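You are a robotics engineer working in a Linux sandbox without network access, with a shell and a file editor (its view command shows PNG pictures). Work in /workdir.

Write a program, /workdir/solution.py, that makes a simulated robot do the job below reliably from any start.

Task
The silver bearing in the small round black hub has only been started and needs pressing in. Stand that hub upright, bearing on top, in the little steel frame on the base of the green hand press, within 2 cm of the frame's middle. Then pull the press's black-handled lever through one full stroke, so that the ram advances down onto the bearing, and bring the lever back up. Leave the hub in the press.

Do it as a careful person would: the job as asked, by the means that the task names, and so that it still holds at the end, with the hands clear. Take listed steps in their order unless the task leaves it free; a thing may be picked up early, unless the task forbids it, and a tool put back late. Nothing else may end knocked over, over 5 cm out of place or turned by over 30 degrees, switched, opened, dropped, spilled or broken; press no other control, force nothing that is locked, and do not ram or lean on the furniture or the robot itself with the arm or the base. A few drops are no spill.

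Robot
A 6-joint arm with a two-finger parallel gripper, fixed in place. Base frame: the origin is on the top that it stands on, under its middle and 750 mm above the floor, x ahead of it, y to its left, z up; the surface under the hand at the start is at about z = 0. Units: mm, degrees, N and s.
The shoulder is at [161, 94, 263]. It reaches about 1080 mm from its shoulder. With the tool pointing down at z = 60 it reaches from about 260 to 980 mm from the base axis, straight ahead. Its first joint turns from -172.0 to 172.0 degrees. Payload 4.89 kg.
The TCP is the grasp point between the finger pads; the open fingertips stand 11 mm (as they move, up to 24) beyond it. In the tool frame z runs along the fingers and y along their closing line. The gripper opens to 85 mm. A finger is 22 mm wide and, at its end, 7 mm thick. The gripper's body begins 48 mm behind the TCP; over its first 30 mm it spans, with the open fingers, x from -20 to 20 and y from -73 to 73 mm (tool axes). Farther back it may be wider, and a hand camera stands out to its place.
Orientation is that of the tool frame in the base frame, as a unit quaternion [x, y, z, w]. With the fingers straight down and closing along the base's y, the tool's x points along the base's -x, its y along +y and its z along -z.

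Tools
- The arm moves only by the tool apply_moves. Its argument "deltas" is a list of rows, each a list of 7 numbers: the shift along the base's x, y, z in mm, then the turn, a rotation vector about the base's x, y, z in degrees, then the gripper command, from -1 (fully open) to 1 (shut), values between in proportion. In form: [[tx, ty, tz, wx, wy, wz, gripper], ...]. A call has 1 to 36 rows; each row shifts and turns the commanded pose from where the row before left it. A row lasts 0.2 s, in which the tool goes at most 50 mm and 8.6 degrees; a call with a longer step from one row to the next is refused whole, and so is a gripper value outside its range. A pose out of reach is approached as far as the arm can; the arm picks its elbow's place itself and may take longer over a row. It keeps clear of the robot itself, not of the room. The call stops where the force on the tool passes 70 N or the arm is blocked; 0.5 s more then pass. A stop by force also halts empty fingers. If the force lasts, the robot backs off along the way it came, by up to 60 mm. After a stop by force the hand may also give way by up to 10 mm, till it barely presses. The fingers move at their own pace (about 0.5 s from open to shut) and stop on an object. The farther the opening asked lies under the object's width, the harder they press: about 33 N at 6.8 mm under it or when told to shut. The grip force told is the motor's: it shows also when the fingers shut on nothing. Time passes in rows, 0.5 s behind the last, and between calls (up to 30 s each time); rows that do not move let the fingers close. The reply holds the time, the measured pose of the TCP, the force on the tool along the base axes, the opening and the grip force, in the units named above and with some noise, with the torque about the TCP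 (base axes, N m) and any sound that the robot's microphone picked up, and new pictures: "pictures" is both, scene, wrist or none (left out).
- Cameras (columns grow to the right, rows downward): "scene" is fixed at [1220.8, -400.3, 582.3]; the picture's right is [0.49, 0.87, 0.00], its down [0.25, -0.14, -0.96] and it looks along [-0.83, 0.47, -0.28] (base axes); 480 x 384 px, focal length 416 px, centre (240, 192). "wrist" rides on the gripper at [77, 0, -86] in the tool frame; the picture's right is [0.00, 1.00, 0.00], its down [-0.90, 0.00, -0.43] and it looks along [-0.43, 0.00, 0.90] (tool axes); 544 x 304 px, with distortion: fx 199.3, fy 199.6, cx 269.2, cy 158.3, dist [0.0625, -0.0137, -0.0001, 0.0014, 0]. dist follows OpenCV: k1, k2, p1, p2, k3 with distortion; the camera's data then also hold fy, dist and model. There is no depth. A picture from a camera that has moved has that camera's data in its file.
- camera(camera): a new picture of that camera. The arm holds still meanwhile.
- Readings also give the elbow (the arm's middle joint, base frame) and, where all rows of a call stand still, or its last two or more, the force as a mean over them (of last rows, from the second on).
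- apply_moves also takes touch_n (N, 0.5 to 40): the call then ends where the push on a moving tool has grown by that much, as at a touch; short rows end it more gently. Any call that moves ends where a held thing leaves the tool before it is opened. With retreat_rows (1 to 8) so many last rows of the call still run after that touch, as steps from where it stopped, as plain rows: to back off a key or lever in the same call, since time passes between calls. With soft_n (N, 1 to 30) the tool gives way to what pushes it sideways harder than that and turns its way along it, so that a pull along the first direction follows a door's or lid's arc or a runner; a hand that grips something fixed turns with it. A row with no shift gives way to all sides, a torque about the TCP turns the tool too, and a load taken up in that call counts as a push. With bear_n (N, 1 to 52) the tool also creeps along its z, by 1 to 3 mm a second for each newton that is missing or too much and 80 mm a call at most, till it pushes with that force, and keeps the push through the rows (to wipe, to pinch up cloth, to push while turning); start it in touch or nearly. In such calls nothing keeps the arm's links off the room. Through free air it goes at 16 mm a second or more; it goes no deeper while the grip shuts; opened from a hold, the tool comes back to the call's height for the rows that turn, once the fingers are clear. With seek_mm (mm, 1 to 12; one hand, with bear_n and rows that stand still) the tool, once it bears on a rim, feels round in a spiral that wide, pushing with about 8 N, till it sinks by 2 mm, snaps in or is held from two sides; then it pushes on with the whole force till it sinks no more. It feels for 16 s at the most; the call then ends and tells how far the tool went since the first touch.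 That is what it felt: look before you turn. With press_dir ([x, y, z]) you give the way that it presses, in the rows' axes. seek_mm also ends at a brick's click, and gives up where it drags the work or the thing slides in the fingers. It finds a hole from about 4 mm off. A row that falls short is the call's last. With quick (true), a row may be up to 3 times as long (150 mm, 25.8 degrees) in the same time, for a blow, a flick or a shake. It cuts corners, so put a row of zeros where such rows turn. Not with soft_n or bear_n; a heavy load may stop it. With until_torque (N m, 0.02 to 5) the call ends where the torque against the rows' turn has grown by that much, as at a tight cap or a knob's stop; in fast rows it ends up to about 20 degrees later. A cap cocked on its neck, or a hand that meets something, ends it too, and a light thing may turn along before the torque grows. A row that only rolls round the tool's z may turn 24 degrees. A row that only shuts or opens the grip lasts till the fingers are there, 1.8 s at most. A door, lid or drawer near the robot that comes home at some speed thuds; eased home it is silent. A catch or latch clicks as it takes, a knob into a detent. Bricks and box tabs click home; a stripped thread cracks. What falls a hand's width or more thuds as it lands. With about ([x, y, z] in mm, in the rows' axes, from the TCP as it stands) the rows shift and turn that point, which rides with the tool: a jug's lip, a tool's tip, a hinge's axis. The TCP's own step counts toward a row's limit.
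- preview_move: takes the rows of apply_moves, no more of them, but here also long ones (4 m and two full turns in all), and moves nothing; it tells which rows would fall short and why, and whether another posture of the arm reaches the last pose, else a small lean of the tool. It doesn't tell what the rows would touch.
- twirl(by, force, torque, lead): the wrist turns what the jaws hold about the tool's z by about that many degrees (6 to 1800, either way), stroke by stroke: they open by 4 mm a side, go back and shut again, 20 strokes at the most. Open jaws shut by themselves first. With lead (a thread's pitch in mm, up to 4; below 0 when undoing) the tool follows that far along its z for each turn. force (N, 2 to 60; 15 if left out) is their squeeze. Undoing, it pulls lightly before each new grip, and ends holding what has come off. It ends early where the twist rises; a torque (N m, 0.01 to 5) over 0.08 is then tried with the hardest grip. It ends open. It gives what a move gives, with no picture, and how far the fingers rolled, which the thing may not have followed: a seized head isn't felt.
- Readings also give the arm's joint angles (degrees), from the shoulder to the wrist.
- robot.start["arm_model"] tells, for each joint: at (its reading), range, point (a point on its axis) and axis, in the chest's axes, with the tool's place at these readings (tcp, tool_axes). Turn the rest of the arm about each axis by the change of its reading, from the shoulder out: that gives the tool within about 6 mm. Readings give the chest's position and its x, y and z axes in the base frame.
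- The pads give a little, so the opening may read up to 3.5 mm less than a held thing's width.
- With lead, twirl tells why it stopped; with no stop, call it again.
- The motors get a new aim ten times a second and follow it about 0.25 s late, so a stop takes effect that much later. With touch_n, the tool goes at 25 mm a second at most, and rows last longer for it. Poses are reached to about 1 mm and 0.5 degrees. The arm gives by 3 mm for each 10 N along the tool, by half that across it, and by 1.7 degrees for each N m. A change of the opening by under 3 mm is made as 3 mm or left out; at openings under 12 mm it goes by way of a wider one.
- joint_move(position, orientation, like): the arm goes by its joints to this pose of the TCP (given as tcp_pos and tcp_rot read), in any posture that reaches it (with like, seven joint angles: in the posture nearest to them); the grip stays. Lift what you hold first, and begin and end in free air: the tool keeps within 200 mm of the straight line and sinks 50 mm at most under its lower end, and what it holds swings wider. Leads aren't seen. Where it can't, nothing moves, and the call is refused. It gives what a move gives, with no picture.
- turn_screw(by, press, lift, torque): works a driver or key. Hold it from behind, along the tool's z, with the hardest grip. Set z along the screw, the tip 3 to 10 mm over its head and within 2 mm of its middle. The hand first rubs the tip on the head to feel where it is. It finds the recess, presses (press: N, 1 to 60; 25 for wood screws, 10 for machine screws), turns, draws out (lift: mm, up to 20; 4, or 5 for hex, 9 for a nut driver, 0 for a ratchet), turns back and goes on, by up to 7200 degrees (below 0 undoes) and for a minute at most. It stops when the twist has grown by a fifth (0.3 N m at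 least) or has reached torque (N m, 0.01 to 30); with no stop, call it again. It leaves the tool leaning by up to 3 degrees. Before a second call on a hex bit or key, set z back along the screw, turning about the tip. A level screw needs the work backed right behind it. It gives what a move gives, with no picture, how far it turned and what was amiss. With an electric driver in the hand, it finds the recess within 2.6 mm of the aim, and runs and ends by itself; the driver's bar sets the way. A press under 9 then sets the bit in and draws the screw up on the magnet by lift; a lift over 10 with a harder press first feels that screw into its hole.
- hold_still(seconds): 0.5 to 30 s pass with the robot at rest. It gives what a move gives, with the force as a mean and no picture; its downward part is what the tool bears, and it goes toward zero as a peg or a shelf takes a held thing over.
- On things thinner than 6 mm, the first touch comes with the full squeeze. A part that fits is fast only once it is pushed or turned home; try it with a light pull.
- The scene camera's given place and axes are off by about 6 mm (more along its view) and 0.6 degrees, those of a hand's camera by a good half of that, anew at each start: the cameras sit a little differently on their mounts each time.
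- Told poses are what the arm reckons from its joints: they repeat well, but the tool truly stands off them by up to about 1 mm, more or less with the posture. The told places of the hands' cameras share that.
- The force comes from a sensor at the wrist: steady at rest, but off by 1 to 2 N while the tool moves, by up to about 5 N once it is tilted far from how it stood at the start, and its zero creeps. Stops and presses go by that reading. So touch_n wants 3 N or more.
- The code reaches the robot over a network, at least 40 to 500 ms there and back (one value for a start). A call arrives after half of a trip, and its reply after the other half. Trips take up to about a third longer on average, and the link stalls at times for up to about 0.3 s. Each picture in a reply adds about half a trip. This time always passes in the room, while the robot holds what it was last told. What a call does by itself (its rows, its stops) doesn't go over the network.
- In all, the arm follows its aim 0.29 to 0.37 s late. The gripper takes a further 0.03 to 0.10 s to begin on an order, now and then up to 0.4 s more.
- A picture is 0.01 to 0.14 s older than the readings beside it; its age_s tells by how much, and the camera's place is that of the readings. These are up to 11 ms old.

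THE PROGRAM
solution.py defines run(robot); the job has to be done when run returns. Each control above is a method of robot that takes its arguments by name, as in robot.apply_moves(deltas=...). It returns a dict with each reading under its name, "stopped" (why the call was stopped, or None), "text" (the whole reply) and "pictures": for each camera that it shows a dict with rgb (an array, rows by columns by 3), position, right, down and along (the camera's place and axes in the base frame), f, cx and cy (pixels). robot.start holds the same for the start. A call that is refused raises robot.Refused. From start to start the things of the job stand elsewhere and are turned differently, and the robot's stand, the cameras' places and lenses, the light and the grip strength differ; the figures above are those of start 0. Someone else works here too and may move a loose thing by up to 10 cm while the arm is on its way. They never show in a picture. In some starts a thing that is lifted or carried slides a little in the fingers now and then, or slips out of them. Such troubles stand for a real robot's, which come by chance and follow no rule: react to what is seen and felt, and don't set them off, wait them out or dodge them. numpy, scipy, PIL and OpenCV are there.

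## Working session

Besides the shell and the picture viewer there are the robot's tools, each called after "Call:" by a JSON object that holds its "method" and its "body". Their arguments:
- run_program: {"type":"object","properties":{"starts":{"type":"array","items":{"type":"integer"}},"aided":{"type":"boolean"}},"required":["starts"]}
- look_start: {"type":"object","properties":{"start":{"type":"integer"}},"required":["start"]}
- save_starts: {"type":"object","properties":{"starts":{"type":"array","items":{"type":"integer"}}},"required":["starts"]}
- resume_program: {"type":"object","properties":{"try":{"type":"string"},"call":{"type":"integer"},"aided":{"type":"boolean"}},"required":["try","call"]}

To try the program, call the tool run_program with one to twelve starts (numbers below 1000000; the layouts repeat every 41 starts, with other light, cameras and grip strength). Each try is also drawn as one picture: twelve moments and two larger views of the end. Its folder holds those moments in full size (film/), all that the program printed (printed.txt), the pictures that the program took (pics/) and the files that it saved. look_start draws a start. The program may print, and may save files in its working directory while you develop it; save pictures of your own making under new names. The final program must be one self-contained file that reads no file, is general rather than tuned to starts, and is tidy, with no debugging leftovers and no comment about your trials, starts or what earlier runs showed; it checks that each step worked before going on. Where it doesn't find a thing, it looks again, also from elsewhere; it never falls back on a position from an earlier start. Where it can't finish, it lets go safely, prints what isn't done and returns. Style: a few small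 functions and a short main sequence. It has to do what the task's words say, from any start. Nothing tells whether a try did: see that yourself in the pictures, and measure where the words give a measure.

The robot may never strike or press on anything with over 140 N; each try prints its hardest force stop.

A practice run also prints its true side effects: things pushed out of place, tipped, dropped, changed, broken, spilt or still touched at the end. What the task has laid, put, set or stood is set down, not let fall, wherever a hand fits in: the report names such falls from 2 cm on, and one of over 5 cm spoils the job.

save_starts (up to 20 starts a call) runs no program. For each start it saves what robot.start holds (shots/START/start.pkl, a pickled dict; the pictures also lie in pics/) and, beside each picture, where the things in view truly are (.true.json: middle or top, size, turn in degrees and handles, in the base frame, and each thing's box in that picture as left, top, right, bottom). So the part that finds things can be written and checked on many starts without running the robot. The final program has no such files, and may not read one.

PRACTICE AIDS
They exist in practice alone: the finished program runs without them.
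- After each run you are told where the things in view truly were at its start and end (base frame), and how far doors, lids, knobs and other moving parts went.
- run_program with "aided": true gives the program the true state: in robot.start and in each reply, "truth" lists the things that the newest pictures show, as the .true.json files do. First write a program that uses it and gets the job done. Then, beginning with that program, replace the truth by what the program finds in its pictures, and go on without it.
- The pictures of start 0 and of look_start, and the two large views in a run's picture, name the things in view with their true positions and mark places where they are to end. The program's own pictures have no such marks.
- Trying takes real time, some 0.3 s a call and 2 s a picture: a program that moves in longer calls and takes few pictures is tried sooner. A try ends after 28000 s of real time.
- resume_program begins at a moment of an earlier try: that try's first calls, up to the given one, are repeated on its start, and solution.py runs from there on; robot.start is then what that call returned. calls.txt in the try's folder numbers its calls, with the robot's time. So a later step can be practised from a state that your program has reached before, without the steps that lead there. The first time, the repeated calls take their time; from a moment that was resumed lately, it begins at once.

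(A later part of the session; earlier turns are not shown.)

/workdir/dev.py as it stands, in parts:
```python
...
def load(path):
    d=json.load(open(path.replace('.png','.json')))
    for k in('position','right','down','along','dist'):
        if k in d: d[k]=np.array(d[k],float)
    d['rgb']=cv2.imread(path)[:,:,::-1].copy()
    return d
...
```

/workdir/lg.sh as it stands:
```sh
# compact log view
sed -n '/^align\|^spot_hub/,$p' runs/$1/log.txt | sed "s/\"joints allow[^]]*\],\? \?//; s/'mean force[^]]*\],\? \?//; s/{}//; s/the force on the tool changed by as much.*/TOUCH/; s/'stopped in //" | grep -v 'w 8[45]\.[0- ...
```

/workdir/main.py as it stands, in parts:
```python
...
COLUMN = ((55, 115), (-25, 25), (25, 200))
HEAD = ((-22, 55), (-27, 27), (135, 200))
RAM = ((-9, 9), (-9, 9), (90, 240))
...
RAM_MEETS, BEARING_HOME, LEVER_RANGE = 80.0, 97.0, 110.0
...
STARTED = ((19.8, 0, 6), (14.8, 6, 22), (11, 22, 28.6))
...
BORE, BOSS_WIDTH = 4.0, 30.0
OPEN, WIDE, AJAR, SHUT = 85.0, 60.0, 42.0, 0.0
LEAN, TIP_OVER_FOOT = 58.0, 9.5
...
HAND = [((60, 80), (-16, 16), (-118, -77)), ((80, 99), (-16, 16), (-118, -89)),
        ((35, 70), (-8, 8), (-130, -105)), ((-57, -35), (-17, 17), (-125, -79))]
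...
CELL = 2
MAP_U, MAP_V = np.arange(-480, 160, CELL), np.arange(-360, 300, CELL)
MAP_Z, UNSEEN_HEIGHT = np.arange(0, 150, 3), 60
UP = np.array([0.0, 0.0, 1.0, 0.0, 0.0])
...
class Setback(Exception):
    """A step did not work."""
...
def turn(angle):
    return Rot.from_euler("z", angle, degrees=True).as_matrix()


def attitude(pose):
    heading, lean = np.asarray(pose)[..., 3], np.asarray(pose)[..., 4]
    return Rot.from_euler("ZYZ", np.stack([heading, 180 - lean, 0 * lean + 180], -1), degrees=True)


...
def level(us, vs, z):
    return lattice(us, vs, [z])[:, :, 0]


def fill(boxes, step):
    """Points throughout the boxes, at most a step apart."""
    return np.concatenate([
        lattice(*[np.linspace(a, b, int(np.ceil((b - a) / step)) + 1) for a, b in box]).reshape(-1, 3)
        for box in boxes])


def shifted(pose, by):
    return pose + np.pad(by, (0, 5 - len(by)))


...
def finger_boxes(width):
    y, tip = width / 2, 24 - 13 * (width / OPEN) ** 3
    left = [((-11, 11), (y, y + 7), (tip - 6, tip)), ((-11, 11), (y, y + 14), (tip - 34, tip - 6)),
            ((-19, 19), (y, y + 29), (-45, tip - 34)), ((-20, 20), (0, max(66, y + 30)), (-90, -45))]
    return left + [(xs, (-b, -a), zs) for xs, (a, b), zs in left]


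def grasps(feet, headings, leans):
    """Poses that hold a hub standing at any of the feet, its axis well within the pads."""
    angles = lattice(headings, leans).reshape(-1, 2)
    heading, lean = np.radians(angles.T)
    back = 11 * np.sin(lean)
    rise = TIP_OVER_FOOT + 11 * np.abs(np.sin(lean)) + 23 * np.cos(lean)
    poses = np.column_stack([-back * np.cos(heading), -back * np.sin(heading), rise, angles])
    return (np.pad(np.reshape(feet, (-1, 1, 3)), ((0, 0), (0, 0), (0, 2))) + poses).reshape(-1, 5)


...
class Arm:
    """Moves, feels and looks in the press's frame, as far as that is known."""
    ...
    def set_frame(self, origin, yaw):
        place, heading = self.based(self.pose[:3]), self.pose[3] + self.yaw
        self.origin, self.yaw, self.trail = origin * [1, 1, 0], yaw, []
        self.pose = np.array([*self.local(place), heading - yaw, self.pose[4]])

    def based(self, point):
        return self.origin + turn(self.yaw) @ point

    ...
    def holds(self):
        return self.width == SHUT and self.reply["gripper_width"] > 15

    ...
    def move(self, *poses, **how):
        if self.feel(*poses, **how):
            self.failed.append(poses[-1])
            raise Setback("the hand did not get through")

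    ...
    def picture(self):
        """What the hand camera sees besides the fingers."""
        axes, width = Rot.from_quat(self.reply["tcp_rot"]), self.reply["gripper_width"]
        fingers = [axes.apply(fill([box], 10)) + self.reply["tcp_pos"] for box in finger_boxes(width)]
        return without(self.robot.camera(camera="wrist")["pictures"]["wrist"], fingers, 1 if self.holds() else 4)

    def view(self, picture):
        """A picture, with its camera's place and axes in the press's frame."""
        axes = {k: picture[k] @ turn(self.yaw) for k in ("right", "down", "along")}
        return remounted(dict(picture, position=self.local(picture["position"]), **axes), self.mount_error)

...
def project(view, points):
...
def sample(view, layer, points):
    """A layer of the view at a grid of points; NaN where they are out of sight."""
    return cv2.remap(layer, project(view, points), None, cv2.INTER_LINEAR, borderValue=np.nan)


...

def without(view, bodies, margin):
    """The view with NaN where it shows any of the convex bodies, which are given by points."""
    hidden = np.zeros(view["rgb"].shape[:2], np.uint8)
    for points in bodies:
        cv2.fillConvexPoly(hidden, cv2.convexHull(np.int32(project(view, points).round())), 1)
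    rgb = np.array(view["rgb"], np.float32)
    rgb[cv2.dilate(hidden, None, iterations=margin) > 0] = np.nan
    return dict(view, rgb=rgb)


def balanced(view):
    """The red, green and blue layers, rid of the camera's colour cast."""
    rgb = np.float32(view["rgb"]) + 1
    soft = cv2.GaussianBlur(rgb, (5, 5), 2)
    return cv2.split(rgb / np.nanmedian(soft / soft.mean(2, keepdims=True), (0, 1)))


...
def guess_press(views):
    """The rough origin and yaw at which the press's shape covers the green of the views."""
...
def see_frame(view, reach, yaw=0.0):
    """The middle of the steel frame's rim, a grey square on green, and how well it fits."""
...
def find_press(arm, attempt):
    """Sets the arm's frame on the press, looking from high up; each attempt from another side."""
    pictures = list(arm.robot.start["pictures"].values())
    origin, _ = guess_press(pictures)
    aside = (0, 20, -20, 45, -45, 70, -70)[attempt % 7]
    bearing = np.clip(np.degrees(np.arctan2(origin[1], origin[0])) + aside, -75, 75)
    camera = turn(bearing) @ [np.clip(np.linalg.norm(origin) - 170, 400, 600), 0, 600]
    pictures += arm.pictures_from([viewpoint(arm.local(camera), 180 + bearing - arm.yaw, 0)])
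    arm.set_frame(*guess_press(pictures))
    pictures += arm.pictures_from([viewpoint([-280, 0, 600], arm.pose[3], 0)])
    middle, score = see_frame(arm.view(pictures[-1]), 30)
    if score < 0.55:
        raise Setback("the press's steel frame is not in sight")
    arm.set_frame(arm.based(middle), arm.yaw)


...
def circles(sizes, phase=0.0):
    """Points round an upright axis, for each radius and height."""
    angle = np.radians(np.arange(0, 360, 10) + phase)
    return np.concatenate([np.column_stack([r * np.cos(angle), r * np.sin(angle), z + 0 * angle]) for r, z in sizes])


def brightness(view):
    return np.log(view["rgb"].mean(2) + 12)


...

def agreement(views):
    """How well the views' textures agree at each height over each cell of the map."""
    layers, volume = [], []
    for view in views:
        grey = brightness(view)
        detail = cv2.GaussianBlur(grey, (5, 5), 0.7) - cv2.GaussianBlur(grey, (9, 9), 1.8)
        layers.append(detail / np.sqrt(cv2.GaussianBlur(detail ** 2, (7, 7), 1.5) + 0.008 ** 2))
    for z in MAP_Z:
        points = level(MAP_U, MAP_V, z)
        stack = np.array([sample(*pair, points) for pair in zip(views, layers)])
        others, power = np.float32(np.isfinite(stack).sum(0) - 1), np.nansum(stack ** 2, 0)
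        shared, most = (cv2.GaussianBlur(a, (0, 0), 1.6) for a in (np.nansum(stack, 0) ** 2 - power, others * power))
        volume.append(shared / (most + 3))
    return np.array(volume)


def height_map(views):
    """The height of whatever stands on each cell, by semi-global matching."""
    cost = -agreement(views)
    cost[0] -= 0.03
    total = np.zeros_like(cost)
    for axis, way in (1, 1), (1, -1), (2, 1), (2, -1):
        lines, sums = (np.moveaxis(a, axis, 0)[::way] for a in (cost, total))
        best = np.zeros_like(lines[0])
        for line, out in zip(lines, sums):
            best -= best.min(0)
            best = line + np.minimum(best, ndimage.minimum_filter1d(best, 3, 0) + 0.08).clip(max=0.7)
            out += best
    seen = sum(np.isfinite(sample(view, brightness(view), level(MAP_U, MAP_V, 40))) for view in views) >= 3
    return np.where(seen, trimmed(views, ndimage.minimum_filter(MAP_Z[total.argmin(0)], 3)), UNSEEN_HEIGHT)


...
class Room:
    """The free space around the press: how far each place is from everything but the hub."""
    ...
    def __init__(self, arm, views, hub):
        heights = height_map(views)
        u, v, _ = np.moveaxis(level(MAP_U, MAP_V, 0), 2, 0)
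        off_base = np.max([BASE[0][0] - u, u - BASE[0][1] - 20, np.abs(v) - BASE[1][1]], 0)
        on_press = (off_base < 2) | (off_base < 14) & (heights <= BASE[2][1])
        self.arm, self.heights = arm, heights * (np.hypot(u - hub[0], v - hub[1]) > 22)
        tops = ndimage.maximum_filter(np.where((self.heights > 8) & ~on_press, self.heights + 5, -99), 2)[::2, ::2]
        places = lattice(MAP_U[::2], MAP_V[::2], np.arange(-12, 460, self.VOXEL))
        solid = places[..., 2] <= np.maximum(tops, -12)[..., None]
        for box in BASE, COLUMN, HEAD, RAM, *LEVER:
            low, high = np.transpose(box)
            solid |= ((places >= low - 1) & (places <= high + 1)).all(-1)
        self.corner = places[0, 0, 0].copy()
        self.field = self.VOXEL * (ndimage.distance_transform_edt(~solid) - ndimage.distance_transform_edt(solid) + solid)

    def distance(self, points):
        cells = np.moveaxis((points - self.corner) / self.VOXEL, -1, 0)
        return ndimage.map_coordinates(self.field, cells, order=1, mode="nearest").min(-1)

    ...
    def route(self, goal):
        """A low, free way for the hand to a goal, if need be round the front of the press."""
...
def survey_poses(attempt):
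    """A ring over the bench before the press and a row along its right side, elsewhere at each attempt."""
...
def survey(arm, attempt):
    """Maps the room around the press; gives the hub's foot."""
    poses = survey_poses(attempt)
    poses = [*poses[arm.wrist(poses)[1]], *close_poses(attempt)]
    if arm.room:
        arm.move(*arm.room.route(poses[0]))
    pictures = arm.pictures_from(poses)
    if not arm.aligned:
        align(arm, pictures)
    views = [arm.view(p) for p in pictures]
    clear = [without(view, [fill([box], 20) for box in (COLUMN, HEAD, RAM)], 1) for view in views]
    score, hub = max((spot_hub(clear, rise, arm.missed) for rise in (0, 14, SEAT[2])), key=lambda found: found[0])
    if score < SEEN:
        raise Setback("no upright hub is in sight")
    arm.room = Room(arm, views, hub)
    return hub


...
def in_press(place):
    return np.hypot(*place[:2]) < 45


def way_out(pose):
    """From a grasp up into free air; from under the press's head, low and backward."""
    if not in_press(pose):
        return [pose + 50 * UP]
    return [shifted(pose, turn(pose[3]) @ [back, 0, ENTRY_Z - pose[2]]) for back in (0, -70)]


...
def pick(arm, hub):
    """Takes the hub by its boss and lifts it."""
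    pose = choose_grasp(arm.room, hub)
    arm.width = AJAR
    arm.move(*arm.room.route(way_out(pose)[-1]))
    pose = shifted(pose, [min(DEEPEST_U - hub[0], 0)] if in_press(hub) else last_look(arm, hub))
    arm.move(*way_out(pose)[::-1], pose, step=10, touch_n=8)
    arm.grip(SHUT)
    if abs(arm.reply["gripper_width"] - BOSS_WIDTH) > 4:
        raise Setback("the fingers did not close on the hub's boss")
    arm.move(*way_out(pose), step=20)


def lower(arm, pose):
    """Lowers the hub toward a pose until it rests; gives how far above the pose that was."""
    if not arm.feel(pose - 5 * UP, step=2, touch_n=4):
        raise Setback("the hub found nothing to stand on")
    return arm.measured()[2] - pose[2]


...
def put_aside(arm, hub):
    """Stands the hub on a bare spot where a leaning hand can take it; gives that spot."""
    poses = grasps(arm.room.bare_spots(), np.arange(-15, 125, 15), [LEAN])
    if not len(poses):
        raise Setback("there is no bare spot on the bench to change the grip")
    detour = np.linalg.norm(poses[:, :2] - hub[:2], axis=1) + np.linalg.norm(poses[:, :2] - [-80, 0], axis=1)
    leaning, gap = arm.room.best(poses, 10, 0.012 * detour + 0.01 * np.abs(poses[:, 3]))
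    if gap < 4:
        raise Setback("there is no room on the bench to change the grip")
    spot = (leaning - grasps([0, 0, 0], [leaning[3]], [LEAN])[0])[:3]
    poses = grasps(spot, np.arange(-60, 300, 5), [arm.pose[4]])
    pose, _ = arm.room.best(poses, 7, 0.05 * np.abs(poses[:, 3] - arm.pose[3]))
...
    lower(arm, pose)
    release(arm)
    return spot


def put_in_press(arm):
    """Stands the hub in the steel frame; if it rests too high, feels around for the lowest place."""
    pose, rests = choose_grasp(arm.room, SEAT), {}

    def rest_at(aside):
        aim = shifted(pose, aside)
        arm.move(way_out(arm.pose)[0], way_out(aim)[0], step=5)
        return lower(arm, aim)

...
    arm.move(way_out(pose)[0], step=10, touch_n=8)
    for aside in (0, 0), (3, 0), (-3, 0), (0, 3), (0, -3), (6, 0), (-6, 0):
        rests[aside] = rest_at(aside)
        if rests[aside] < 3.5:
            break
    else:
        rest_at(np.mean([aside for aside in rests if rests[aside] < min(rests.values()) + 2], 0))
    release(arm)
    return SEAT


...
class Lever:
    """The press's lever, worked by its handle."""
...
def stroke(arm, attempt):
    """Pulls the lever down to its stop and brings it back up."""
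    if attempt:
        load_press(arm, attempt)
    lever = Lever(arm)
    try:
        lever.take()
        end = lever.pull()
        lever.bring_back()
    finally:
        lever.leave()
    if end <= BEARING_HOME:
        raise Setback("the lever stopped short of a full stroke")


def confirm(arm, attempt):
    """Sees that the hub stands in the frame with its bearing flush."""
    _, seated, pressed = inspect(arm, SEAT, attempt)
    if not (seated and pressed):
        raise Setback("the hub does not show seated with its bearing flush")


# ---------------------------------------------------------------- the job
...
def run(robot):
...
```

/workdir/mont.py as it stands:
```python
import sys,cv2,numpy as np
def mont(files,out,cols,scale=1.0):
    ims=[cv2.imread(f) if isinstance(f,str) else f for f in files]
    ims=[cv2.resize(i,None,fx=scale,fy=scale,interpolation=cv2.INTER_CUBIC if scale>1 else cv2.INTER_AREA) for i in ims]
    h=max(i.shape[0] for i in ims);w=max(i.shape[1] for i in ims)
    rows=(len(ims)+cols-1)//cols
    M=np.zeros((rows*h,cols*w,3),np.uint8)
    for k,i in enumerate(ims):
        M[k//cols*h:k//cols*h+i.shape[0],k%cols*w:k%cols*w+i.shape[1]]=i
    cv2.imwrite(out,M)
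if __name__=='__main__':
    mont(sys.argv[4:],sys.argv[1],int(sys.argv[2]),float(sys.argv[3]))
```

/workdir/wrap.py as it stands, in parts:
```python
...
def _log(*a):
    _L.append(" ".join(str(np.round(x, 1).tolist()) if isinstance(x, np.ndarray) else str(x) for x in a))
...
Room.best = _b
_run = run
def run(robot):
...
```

```bash
cd /workdir; for r in runs/019_*; do echo -n "$(grep ^find_press $r/log.txt | grep -o 'score [0-9.]*' | cut -c7-) "; done; echo; head -12 runs/019_start1235/log.txt | cut -c1-180; bash lg.sh 019_start1252 all | grep -B7 -A5 "pick SETBACK\|put_aside SETB" | cut -c1-200;  bash lg.sh 019_start1265 | grep -v "^fit_hub 2\|^inspect" | cut -c1-140; python3 mont.py /tmp/a.jpg 2 1 $(ls runs/019_start1235/pics/*_wrist.png | sed -n '2,5p')
```

```text
0.70 0.71 0.71 0.70 0.70 0.75 0.79 0.67 0.63 0.74 0.76 0.75 
   # 1 preview every row is in reach
   # 2 3.0 7 at [669.8, -30.3, 514.0] aim [534.2, 169.9, 518.9, 180.1, 0.1] g 0.0 F [-0.4, 0.5, 0.2] w 85.3 j [-16, 15, 0, 62, 78, 90, -13]  
   # 3 pic [([393.0, -272.0, 11.0], 0)] | [393.0, -272.0, 0.0]
   # 4 preview every row is in reach
   # 5 6.6 6 at [-211.3, -34.4, 513.7] aim [4.0, -13.8, 514.0, 153.5, 0.0] g 0.0 F [0.4, 0.1, 0.2] w 85.3 j [-36, -9, 0, 88, 79, 90, -33]  
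   # 6 pic [([393.0, -272.0, 11.0], 0)] | [-347.3, -122.8, 0.0]
find_press SETBACK the press's steel frame is not in sight
   # 7 8.2 1 at [-211.1, -34.4, 513.7] aim [-211.1, -34.4, 514.0, 153.5, 0.0] g 0.0 F [0.1, 0.3, 0.0] w 85.3 j [-36, -8, 0, 88, 79, 90, -33]  
   # 8 10.1 5 at [-168.1, -30.1, 513.9] aim [-211.1, -34.4, 514.0, 153.5, 0.0] g 0.0 F [-0.2, 0.3, 0.1] w 85.3 j [-30, -4, 0, 84, 80, 90, -28]  
back_off None (0.0s)
   # 9 preview every row is in reach
   # 10 13.7 9 at [69.8, 209.6, 513.9] aim [-168.1, -30.3, 514.0, 153.5, 0.0] g 0.1 F [-0.6, 0.2, -0.1] w 85.3 j [6, 16, 0, 62, 77, 90, -11]  
align [499.5,-370.1,0] 0.01 [-0.8,1.5,1.1,0.3,-0,-0]
spot_hub [37.5,69,14] 0.42
best [41,69.6,31,25,58] gap -6.7 31
best [50.3,75.2,34.1,65,-10] gap -0.1 432
   # 67 57.5 22 at [50.8,75.8,84.3] aim [-106.3,-0.2,105.7,2,50] g 0.0 F [0.5,-0.1,0.7] w 41.6  
fit_hub 1 near [49.5,73.5,0] -> [49.3,72.1,1] tilt 1.1 worth 1.10   # 68 T tilt 0)] | [49.5,73.1,-0]
   # 69 60.7 6 at [50.8,73.7,44.6] aim [50.3,75.2,84.1,65,-10] g 0.5 F [0.2,-0.3,2.5] w 41.6  {row 6': "TOUCH
pick SETBACK the hand did not get through
   # 70 61.6 1 at [50.5,74.4,44.7] aim [50.1,73.9,44.6,65,-10] g 0.0 F [0.4,-0.5,1] w 41.6  
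   # 71 63.1 4 at [50.6,74.4,94.4] aim [50.1,73.9,44.6,65,-10] g 0.1 F [0.5,-0.3,0] w 41.6  
   # 73 67.1 14 at [-204.5,-211.2,285.6] aim [50.1,73.9,94.6,65,-10] g 0.0 F [-0.1,-0.6,0.1] w 41.6  
spot_hub [-189,210,14] 0.40   # 130 T tilt 0)] | [116.5,74.1,-0]
best [106.2,74.3,31,-5,58] gap -14.9 31
align [499.8,-369.9,0] -0.01 [2.2,0.3,6.4,-0.2,0.1,0.2]
spot_hub [-190.5,34.5,14] 0.47
best [-196.8,39.7,31,5,58] gap -5.1 31
best [-189.3,41.2,34.1,-20,10] gap -1.7 432
fit_hub 1 near [-187.5,40.5,0] -> [-191,36.8,0] tilt 0.0 worth 0.27   # 68 T tilt 0)] | [-169.8,-16.1,0]
pick SETBACK the hub is not where it was seen
spot_hub [-169.5,-21,14] 0.46   # 129 T tilt 0)] | [-169.8,-16.1,0]
best [-180.3,-16.5,31,0,58] gap 0.7 31
best [-171,-16.5,32.5,15,0] gap 12.0 432
fit_hub 1 near [-171,-16.5,0] -> [-170.2,-16.7,2.5] tilt 1.1 worth 1.13   # 134 T tilt 0)] | [-169.8,-16.1,0]
best [-106.7,-186.1,31,60,58] gap 18.3 1830
best [-102,-178,32.5,35,0] gap 8.5 72
lower 0.10000000000000142
put_aside [-102,-178,0]
best [-106.7,-186.1,31,60,58] gap 18.3 31
fit_hub 1 near [-102,-178,0] -> [-102.2,-180.4,2] tilt 1.4 worth 1.06   # 148 T tilt 0)] | [-101.8,-178.1,0]
best [-9.3,0,56,0,58] gap 9.2 31
lower 3.8833278649156
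lower 10.683327864915604
lower 3.7833278649155986
lower 10.283327864915599
lower 10.783327864915599
lower 10.483327864915601
lower 10.383327864915607
lower 3.7833278649155986
put_in_press [0,0,25]
```

View /tmp/a.jpg

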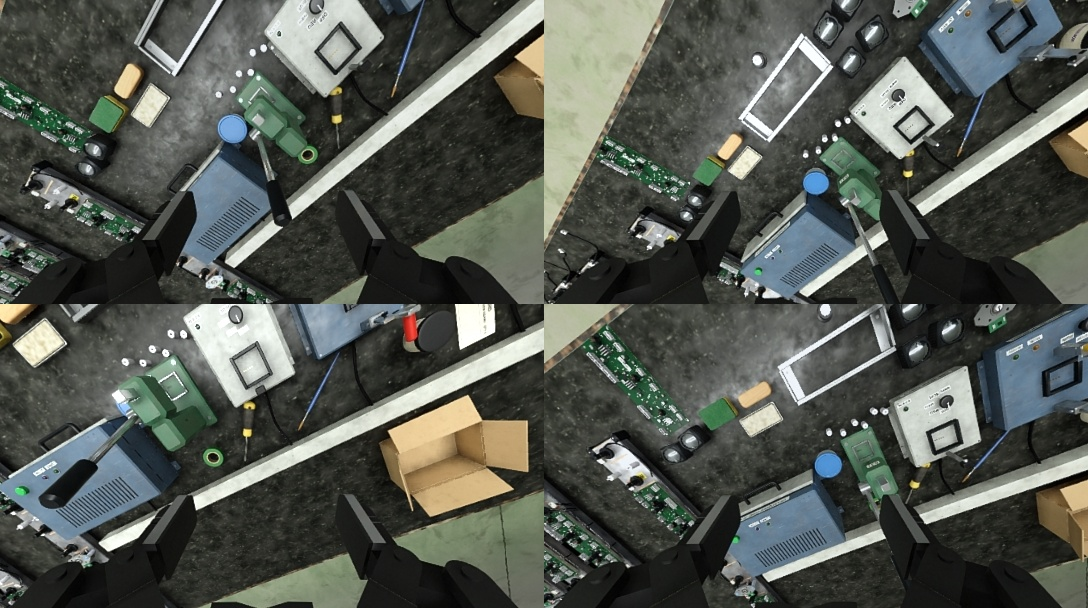

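```bash
cd /workdir && cat > e12.py <<'E'
from main import *
import main,data,pickle,sys,glob
from dev import load
def room_of(run,k=0):
    m=pickle.load(open(sorted(glob.glob(f'runs/{run}/map*.pkl'))[k],'rb'))
    arm=Arm.__new__(Arm); arm.origin,arm.yaw,arm.failed=m['origin'],m['yaw'],[]
    arm.reaches=lambda *a: True
    main.height_map=lambda v:m['heights']
    return Room(arm,None,m['hub']),m['hub']
def parts(room,poses):
    axes = attitude(poses).as_matrix().transpose(0, 2, 1)
    body = np.array([turn(a) @ [38, 0, z] for a in range(0, 360, 30) for z in range(-180, -89, 15)])
    wrist, reached = room.arm.wrist(poses)
    g=[room.distance(p @ axes + poses[:, None, :3]) - m for p, m in ((fill(finger_boxes(AJAR), 11), 0), (fill(HAND, 16), 3), (body, 3))]
    return np.array([*g,room.distance(wrist)-55,reached]).T
if __name__=='__main__':
    room,hub=room_of('019_start1252')
    P=grasps(hub,[65,75,90,105,250,270],[-20,-10,0,10,20])
    for p,g in zip(P,parts(room,P)): print(p[3:].astype(int),g.round().astype(int),end='; ')
E
python3 e12.py; cat > e13.py <<'E'
from main import *
import data,sys,glob
from dev import load
for r in sorted(glob.glob('runs/019_*'))[int(sys.argv[1])::2]:
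    arm,pics=data.run(r[5:]); o,y=arm.origin.copy(),arm.yaw; arm.mount_error=np.zeros(6)
    P=[load(f) for f in sorted(glob.glob(r+'/pics/000_*.png'))]
    out=[]
    for n in 0,1,2:
        a,b=guess_press(P+[p['pic'] for p in pics[:n]]); out.append('%3.0f/%3.0f'%(np.linalg.norm(a-o),b-y))
    arm.origin,arm.yaw=a,b
    s,w=max((see_frame(arm.view(pics[1]['pic']),30,w)[1],w) for w in range(-20,21,2))
    print(r[9:],*out,'frame %.2f yaw %.0f'%(s,b+w-y))
E
(python3 -W ignore e13.py 0 > /tmp/o0 & python3 -W ignore e13.py 1 > /tmp/o1; wait); echo; cat /tmp/o0 /tmp/o1 | sort
```

```text
[ 65 -20] [ 0 13 40 49  1]; [ 65 -10] [ 0  1 23 22  1]; [65  0] [ -1 -16   5  -7   1]; [65 10] [-12 -17 -20 -35   1]; [65 20] [-24  -8 -26 -49   1]; [ 75 -20] [-1  9 42 55  1]; [ 75 -10] [-1  2 24 24  1]; [75  0] [ -1 -16   6  -7   1]; [75 10] [ -4 -16 -21 -36   1]; [75 20] [-16  -7 -26 -49   1]; [ 90 -20] [-3  9 41 57  1]; [ 90 -10] [-3  5 24 25  1]; [90  0] [ -2 -14   4  -7   1]; [90 10] [ -2 -21 -22 -37   1]; [90 20] [ -4 -16 -30 -49   1]; [105 -20] [-2  9 41 54  1]; [105 -10] [-3  2 24 24  1]; [105   0] [ -4 -17   6  -7   1]; [105  10] [ -2 -26 -21 -36   1]; [105  20] [ -3 -26 -32 -49   1]; [250 -20] [-22 -12 -25 -49   1]; [250 -10] [ -8 -21 -21 -36   1]; [250   0] [ -1 -26   5  -7   1]; [250  10] [ -1 -32  24  23   1]; [250  20] [  0 -18  42  54   1]; [270 -20] [ -4 -13 -30 -49   1]; [270 -10] [ -2 -22 -22 -37   1]; [270   0] [ -2 -27   4  -7   1]; [270  10] [ -3 -32  24  25   1]; [270  20] [ -3 -16  41  57   1]; 
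start1230  12/ -1   6/ -3   4/ -3 frame 0.71 yaw -1
start1231   6/  4   8/  4  10/  2 frame 0.74 yaw -0
start1233   4/  4   2/  2   2/  2 frame 0.72 yaw -2
start1235  79/ 75  39/-21  26/-15 frame 0.78 yaw 1
start1237  19/  1   1/  1  19/  1 frame 0.70 yaw -1
start1238   4/ -1   3/  1   3/  1 frame 0.75 yaw -1
start1239   2/  0   1/  0   1/  0 frame 0.79 yaw 0
start1241  13/ -9  14/ -7  10/ -7 frame 0.74 yaw 1
start1242  10/  0   7/ -2   8/  0 frame 0.64 yaw 2
start1244  13/  3  13/  1  13/  1 frame 0.74 yaw -1
start1252  17/  2   7/  2  17/  4 frame 0.77 yaw -0
start1265   3/ -4   5/ -2   3/ -2 frame 0.76 yaw 0
```

```bash
cd /workdir && python3 -W ignore - <<'E'
from e12 import *
ims=[]
for run,k in ('019_start1252',0),('019_start1252',1),('019_start1265',0),('019_start1241',0),('019_start1242',0),('016_start29',0):
    m=pickle.load(open(sorted(glob.glob(f'runs/{run}/map*.pkl'))[k],'rb'))
    h=np.pad(m['heights'],50); i,j=((m['hub'][:2]-[MAP_U[0],MAP_V[0]])/2).round().astype(int)+50
    im=cv2.applyColorMap(np.uint8(np.clip(h[i-40:i+40,j-40:j+40]*3.2,0,255))[::-1,::-1],cv2.COLORMAP_TURBO); im=cv2.resize(im,None,fx=2.5,fy=2.5,interpolation=0); cv2.circle(im,(99,99),25,(255,255,255)); ims.append(im)
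top=np.hstack(ims)
arm,pics=data.run('019_start1235')
P=[load(f) for f in sorted(glob.glob('runs/019_start1235/pics/000_*.png'))]+[pics[0]['pic']]
row=[]
for view in P:
    r, g, b = (np.log(cv2.GaussianBlur(c, (3, 3), 2) + 4) for c in balanced(view))
    green = (g - r > 0.15) & (g - b > 0.3 * (g - r)) & (g - b < 1.2 * (g - r))
    im=np.uint8(np.nan_to_num(view['rgb']))[...,::-1].copy(); im[green]=(255,0,255); row.append(cv2.resize(im,(400,280)))
cv2.imwrite('/tmp/a.jpg',np.vstack([top,np.hstack(row)]))
E
```

```text
(no output)
```

View /tmp/a.jpg

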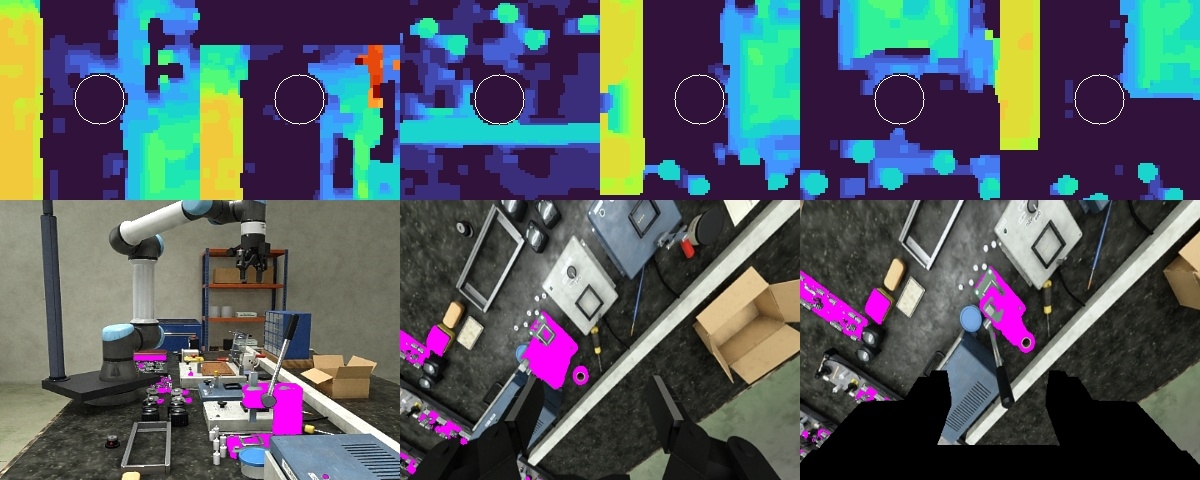

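```bash
cd /workdir && cat > e14.py <<'E'
from main import *
import main,data,sys
def agreement2(views, masks):
    layers, volume = [], []
    for view,m in zip(views,masks):
        grey = brightness(view)
        detail = cv2.GaussianBlur(grey, (5, 5), 0.7) - cv2.GaussianBlur(grey, (9, 9), 1.8)
        layers.append(detail / np.sqrt(cv2.GaussianBlur(detail ** 2, (7, 7), 1.5) + 0.008 ** 2) + 0*m['rgb'][...,0])
    for z in MAP_Z:
        points = level(MAP_U, MAP_V, z)
        stack = np.array([sample(*pair, points) for pair in zip(views, layers)])
        others, power = np.float32(np.isfinite(stack).sum(0) - 1), np.nansum(stack ** 2, 0)
        shared, most = (cv2.GaussianBlur(a, (0, 0), 1.6) for a in (np.nansum(stack, 0) ** 2 - power, others * power))
        volume.append(shared / (most + 3))
    return np.array(volume)
def groups(run):
    arm,pics=data.run(run); G=[[]]
    for p in pics:
        if p['w']>80:
            if p['view']['position'][2]<550: G[-1].append(p)
        else: G.append([])
    return [g for g in G if len(g)>10]
def crop(h,hub):
    h=np.pad(h,50); i,j=((hub[:2]-[MAP_U[0],MAP_V[0]])/2).round().astype(int)+50
    im=cv2.applyColorMap(np.uint8(np.clip(h[i-40:i+40,j-40:j+40]*3.2,0,255))[::-1,::-1],cv2.COLORMAP_TURBO); im=cv2.resize(im,None,fx=2.5,fy=2.5,interpolation=0); cv2.circle(im,(99,99),25,(255,255,255)); return im
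CASES=[('019_start1252',0),('019_start1252',1),('019_start1265',0),('019_start1242',0),('019_start1237',0),('015_start16',0)]
if __name__=='__main__':
  rows=[[],[]]
  for run,k in CASES:
    g=groups(run)[k]; views=[p['view'] for p in g]; hub=[p['foot'] for p in g if p['foot'] is not None][-1]
    for n,B in enumerate(([],[fill([b],20) for b in (HEAD,RAM,COLUMN)]+[hub+circles([(20,0),(20,6),(15,22),(11,29)])])):
        masks=[without(v,B,1) for v in views]
        main.agreement=lambda v: agreement2(v,masks)
        rows[n].append(crop(height_map(views),hub))
  cv2.imwrite('/tmp/a.jpg',np.vstack([np.hstack(r) for r in rows]))
E
python3 -W ignore e14.py
```

```text
(no output)
```

View /tmp/a.jpg

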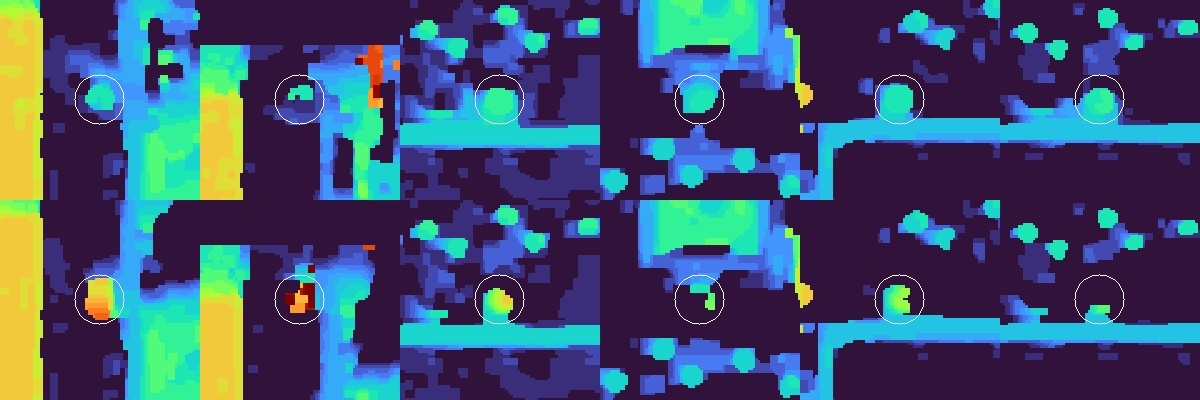

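```bash
cd /workdir && python3 - <<'E'
s=open('main.py').read()
def rep(a,b):
    global s
    assert s.count(a)==1,(s.count(a),a)
    s=s.replace(a,b)
rep("np.arange(-480, 160, CELL)","np.arange(-480, 200, CELL)")
rep('''def agreement(views):
    """How well the views' textures agree at each height over each cell of the map."""''','''def agreement(views, bodies):
    """How well the views' textures agree at each height over each cell, known bodies aside."""''')
rep('''        layers.append(detail / np.sqrt(cv2.GaussianBlur(detail ** 2, (7, 7), 1.5) + 0.008 ** 2))
''','''        detail /= np.sqrt(cv2.GaussianBlur(detail ** 2, (7, 7), 1.5) + 0.008 ** 2)
        layers.append(np.where(covered(view, bodies), np.nan, detail))
''')
rep("(most + 3)","(most + 10)")
rep("def height_map(views):","def height_map(views, bodies):")
rep("cost = -agreement(views)","cost = -agreement(views, bodies)")
rep("heights = height_map(views)","heights = height_map(views, [*tower(), hub + circles([(r, z) for r, *zs in STARTED for z in zs])])")
rep('''def without(view, bodies, margin):
    """The view with NaN where it shows any of the convex bodies, which are given by points."""
    hidden = np.zeros(view["rgb"].shape[:2], np.uint8)
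    for points in bodies:
        cv2.fillConvexPoly(hidden, cv2.convexHull(np.int32(project(view, points).round())), 1)
    rgb = np.array(view["rgb"], np.float32)
    rgb[cv2.dilate(hidden, None, iterations=margin) > 0] = np.nan
    return dict(view, rgb=rgb)
''','''def covered(view, bodies, margin=1):
    """The pixels that show any of the convex bodies, which are given by points."""
    mask = np.zeros(view["rgb"].shape[:2], np.uint8)
    for points in bodies:
        cv2.fillConvexPoly(mask, cv2.convexHull(np.int32(project(view, points).round())), 1)
    return cv2.dilate(mask, None, iterations=margin) > 0


def without(view, bodies, margin=1):
    return dict(view, rgb=np.where(covered(view, bodies, margin)[..., None], np.nan, np.float32(view["rgb"])))
''')
rep('''def grasps(feet''','''def tower():
    """The parts of the press that hide the bench behind them."""
    return [fill([box], 20) for box in (COLUMN, HEAD, RAM)]


def grasps(feet''')
rep("without(view, [fill([box], 20) for box in (COLUMN, HEAD, RAM)], 1)","without(view, tower())")
rep("fingers, 1 if self.holds() else 4)","fingers, 4)")
rep('''    middle, score = see_frame(arm.view(pictures[-1]), 30)
    if score < 0.55:
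        raise Setback("the press's steel frame is not in sight")
    arm.set_frame(arm.based(middle), arm.yaw)''','''    fits = [(*see_frame(arm.view(pictures[-1]), 45, yaw), yaw) for yaw in range(-24, 25, 2)]
    middle, score, yaw = max(fits, key=lambda fit: fit[1])
    if score < 0.55:
        raise Setback("the press's steel frame is not in sight")
    arm.set_frame(arm.based(middle), arm.yaw + yaw)''')
open('main.py','w').write(s)
E
sed -i 's/main.height_map=lambda v:/main.height_map=lambda v,b:/' e12.py
cat > e15.py <<'E'
from e14 import *
rows=[];full=[]
for run,k in CASES:
    g=groups(run)[k]; views=[p['view'] for p in g]; hub=[p['foot'] for p in g if p['foot'] is not None][-1]
    h=height_map(views,[*tower(), hub + circles([(r, z) for r, *zs in STARTED for z in zs])])
    rows.append(crop(h,hub)); full.append(cv2.resize(cv2.applyColorMap(np.uint8(np.clip(h*3.2,0,255))[::-1,::-1],cv2.COLORMAP_TURBO),(400,412),interpolation=0))
cv2.imwrite('/tmp/a.jpg',np.vstack([np.hstack(rows),np.hstack(full[1:4])]))
E
python3 -W ignore e15.py
```

```text
(no output)
```

View /tmp/a.jpg

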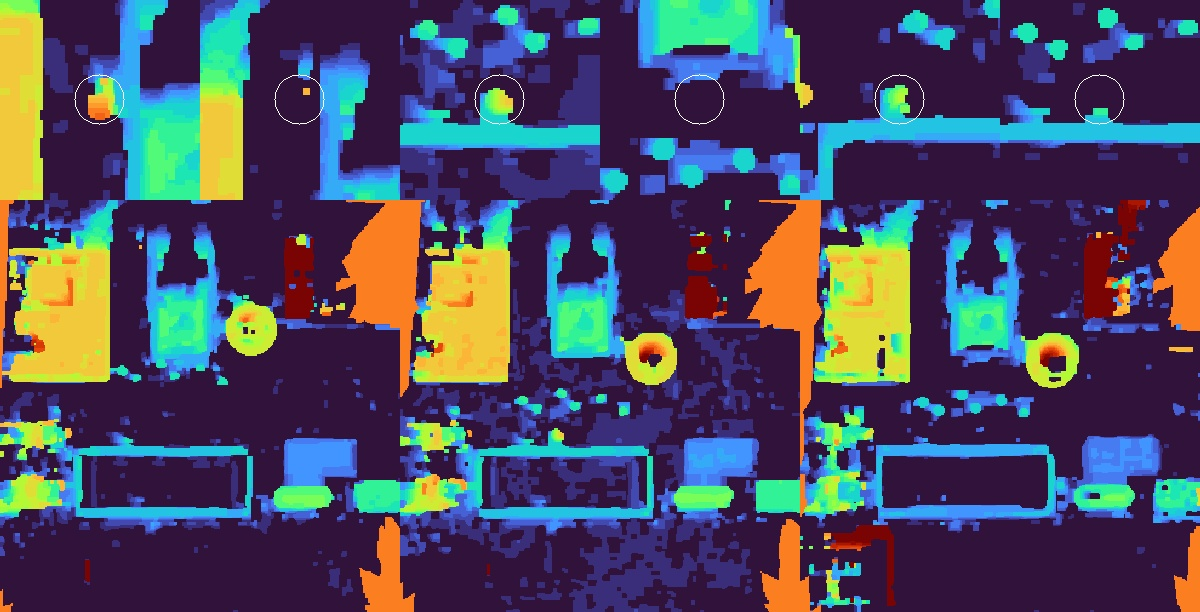

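```bash
cd /workdir && python3 - <<'E'
s=open('main.py').read()
def rep(a,b):
    global s
    assert s.count(a)==1,(s.count(a),a)
    s=s.replace(a,b)
rep("(most + 10)","(most + 6)")
rep("85.0, 60.0, 42.0, 0.0","85.0, 60.0, 39.0, 0.0")
rep("    arm.width = AJAR\n","    arm.width = WIDE if in_press(hub) else AJAR\n")
rep('''    arm.move(*arm.room.route(way_out(pose)[-1]), pose + 22 * UP, step=25)
    lower(arm, pose)
''','''    arm.move(*arm.room.route(way_out(pose)[-1]), step=25)
    if lower(arm, pose) > 18:
        raise Setback("something stands on the spot for changing the grip")
''')
rep('''    if end <= BEARING_HOME:
        raise Setback("the lever stopped short of a full stroke")''','''    if not BEARING_HOME < end < LEVER_RANGE - 2:
        raise Setback("the lever did not stop where the bearing is home")''')
rep('''        raise Setback("the hub does not show seated with its bearing flush")
''','''        raise Setback("the hub does not show seated with its bearing flush")
    arm.move(shifted(arm.pose, [-60, -40, 100]))
''')
rep('"""Sees that the hub stands in the frame with its bearing flush."""','"""Sees that the hub stands in the frame with its bearing flush, and takes the hand away."""')
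rep('''    poses = survey_poses(attempt)
''','''    if attempt and not arm.aligned:
        find_press(arm, attempt)
    poses = survey_poses(attempt)
''')
open('main.py','w').write(s)
w=open('wrap.py').read()
w=w.replace("_run = run","_pull = Lever.pull\ndef _p(s):\n    r = _pull(s); _log('pull', round(r, 1)); return r\nLever.pull = _p\n_run = run")
open('wrap.py','w').write(w)
E
cat main.py wrap.py > solution.py
cat > sm.sh <<'E'
# one-line summaries: find score, gaps of chosen grasps, rests, pull angle, last pressed fits
for r in runs/$1_*; do echo "${r#runs/*_start} f$(grep ^find_press $r/log.txt | grep -o 'score [0-9.]*' | cut -c7-) gaps $(grep -B1 '^choose_grasp' <(grep -v '^   #' $r/log.txt) | grep -o 'gap [-0-9.inf]*' | cut -c5- | tr '\n' ' ')| rests $(grep ^lower $r/log.txt | awk '{printf "%.0f ",$2}')| $(grep ^pull $r/log.txt | cut -c6-) $(grep '^fit_hub 2' $r/log.txt | grep -o 'worth [0-9.]*' | cut -c7- | tr '\n' ' ')"; done
E
python3 -c "print([2050+k for k in (2,4,6,10,12,13,15,16,18,22,24,27)], 2050%41)"
```

```text
[2052, 2054, 2056, 2060, 2062, 2063, 2065, 2066, 2068, 2072, 2074, 2077] 0
```

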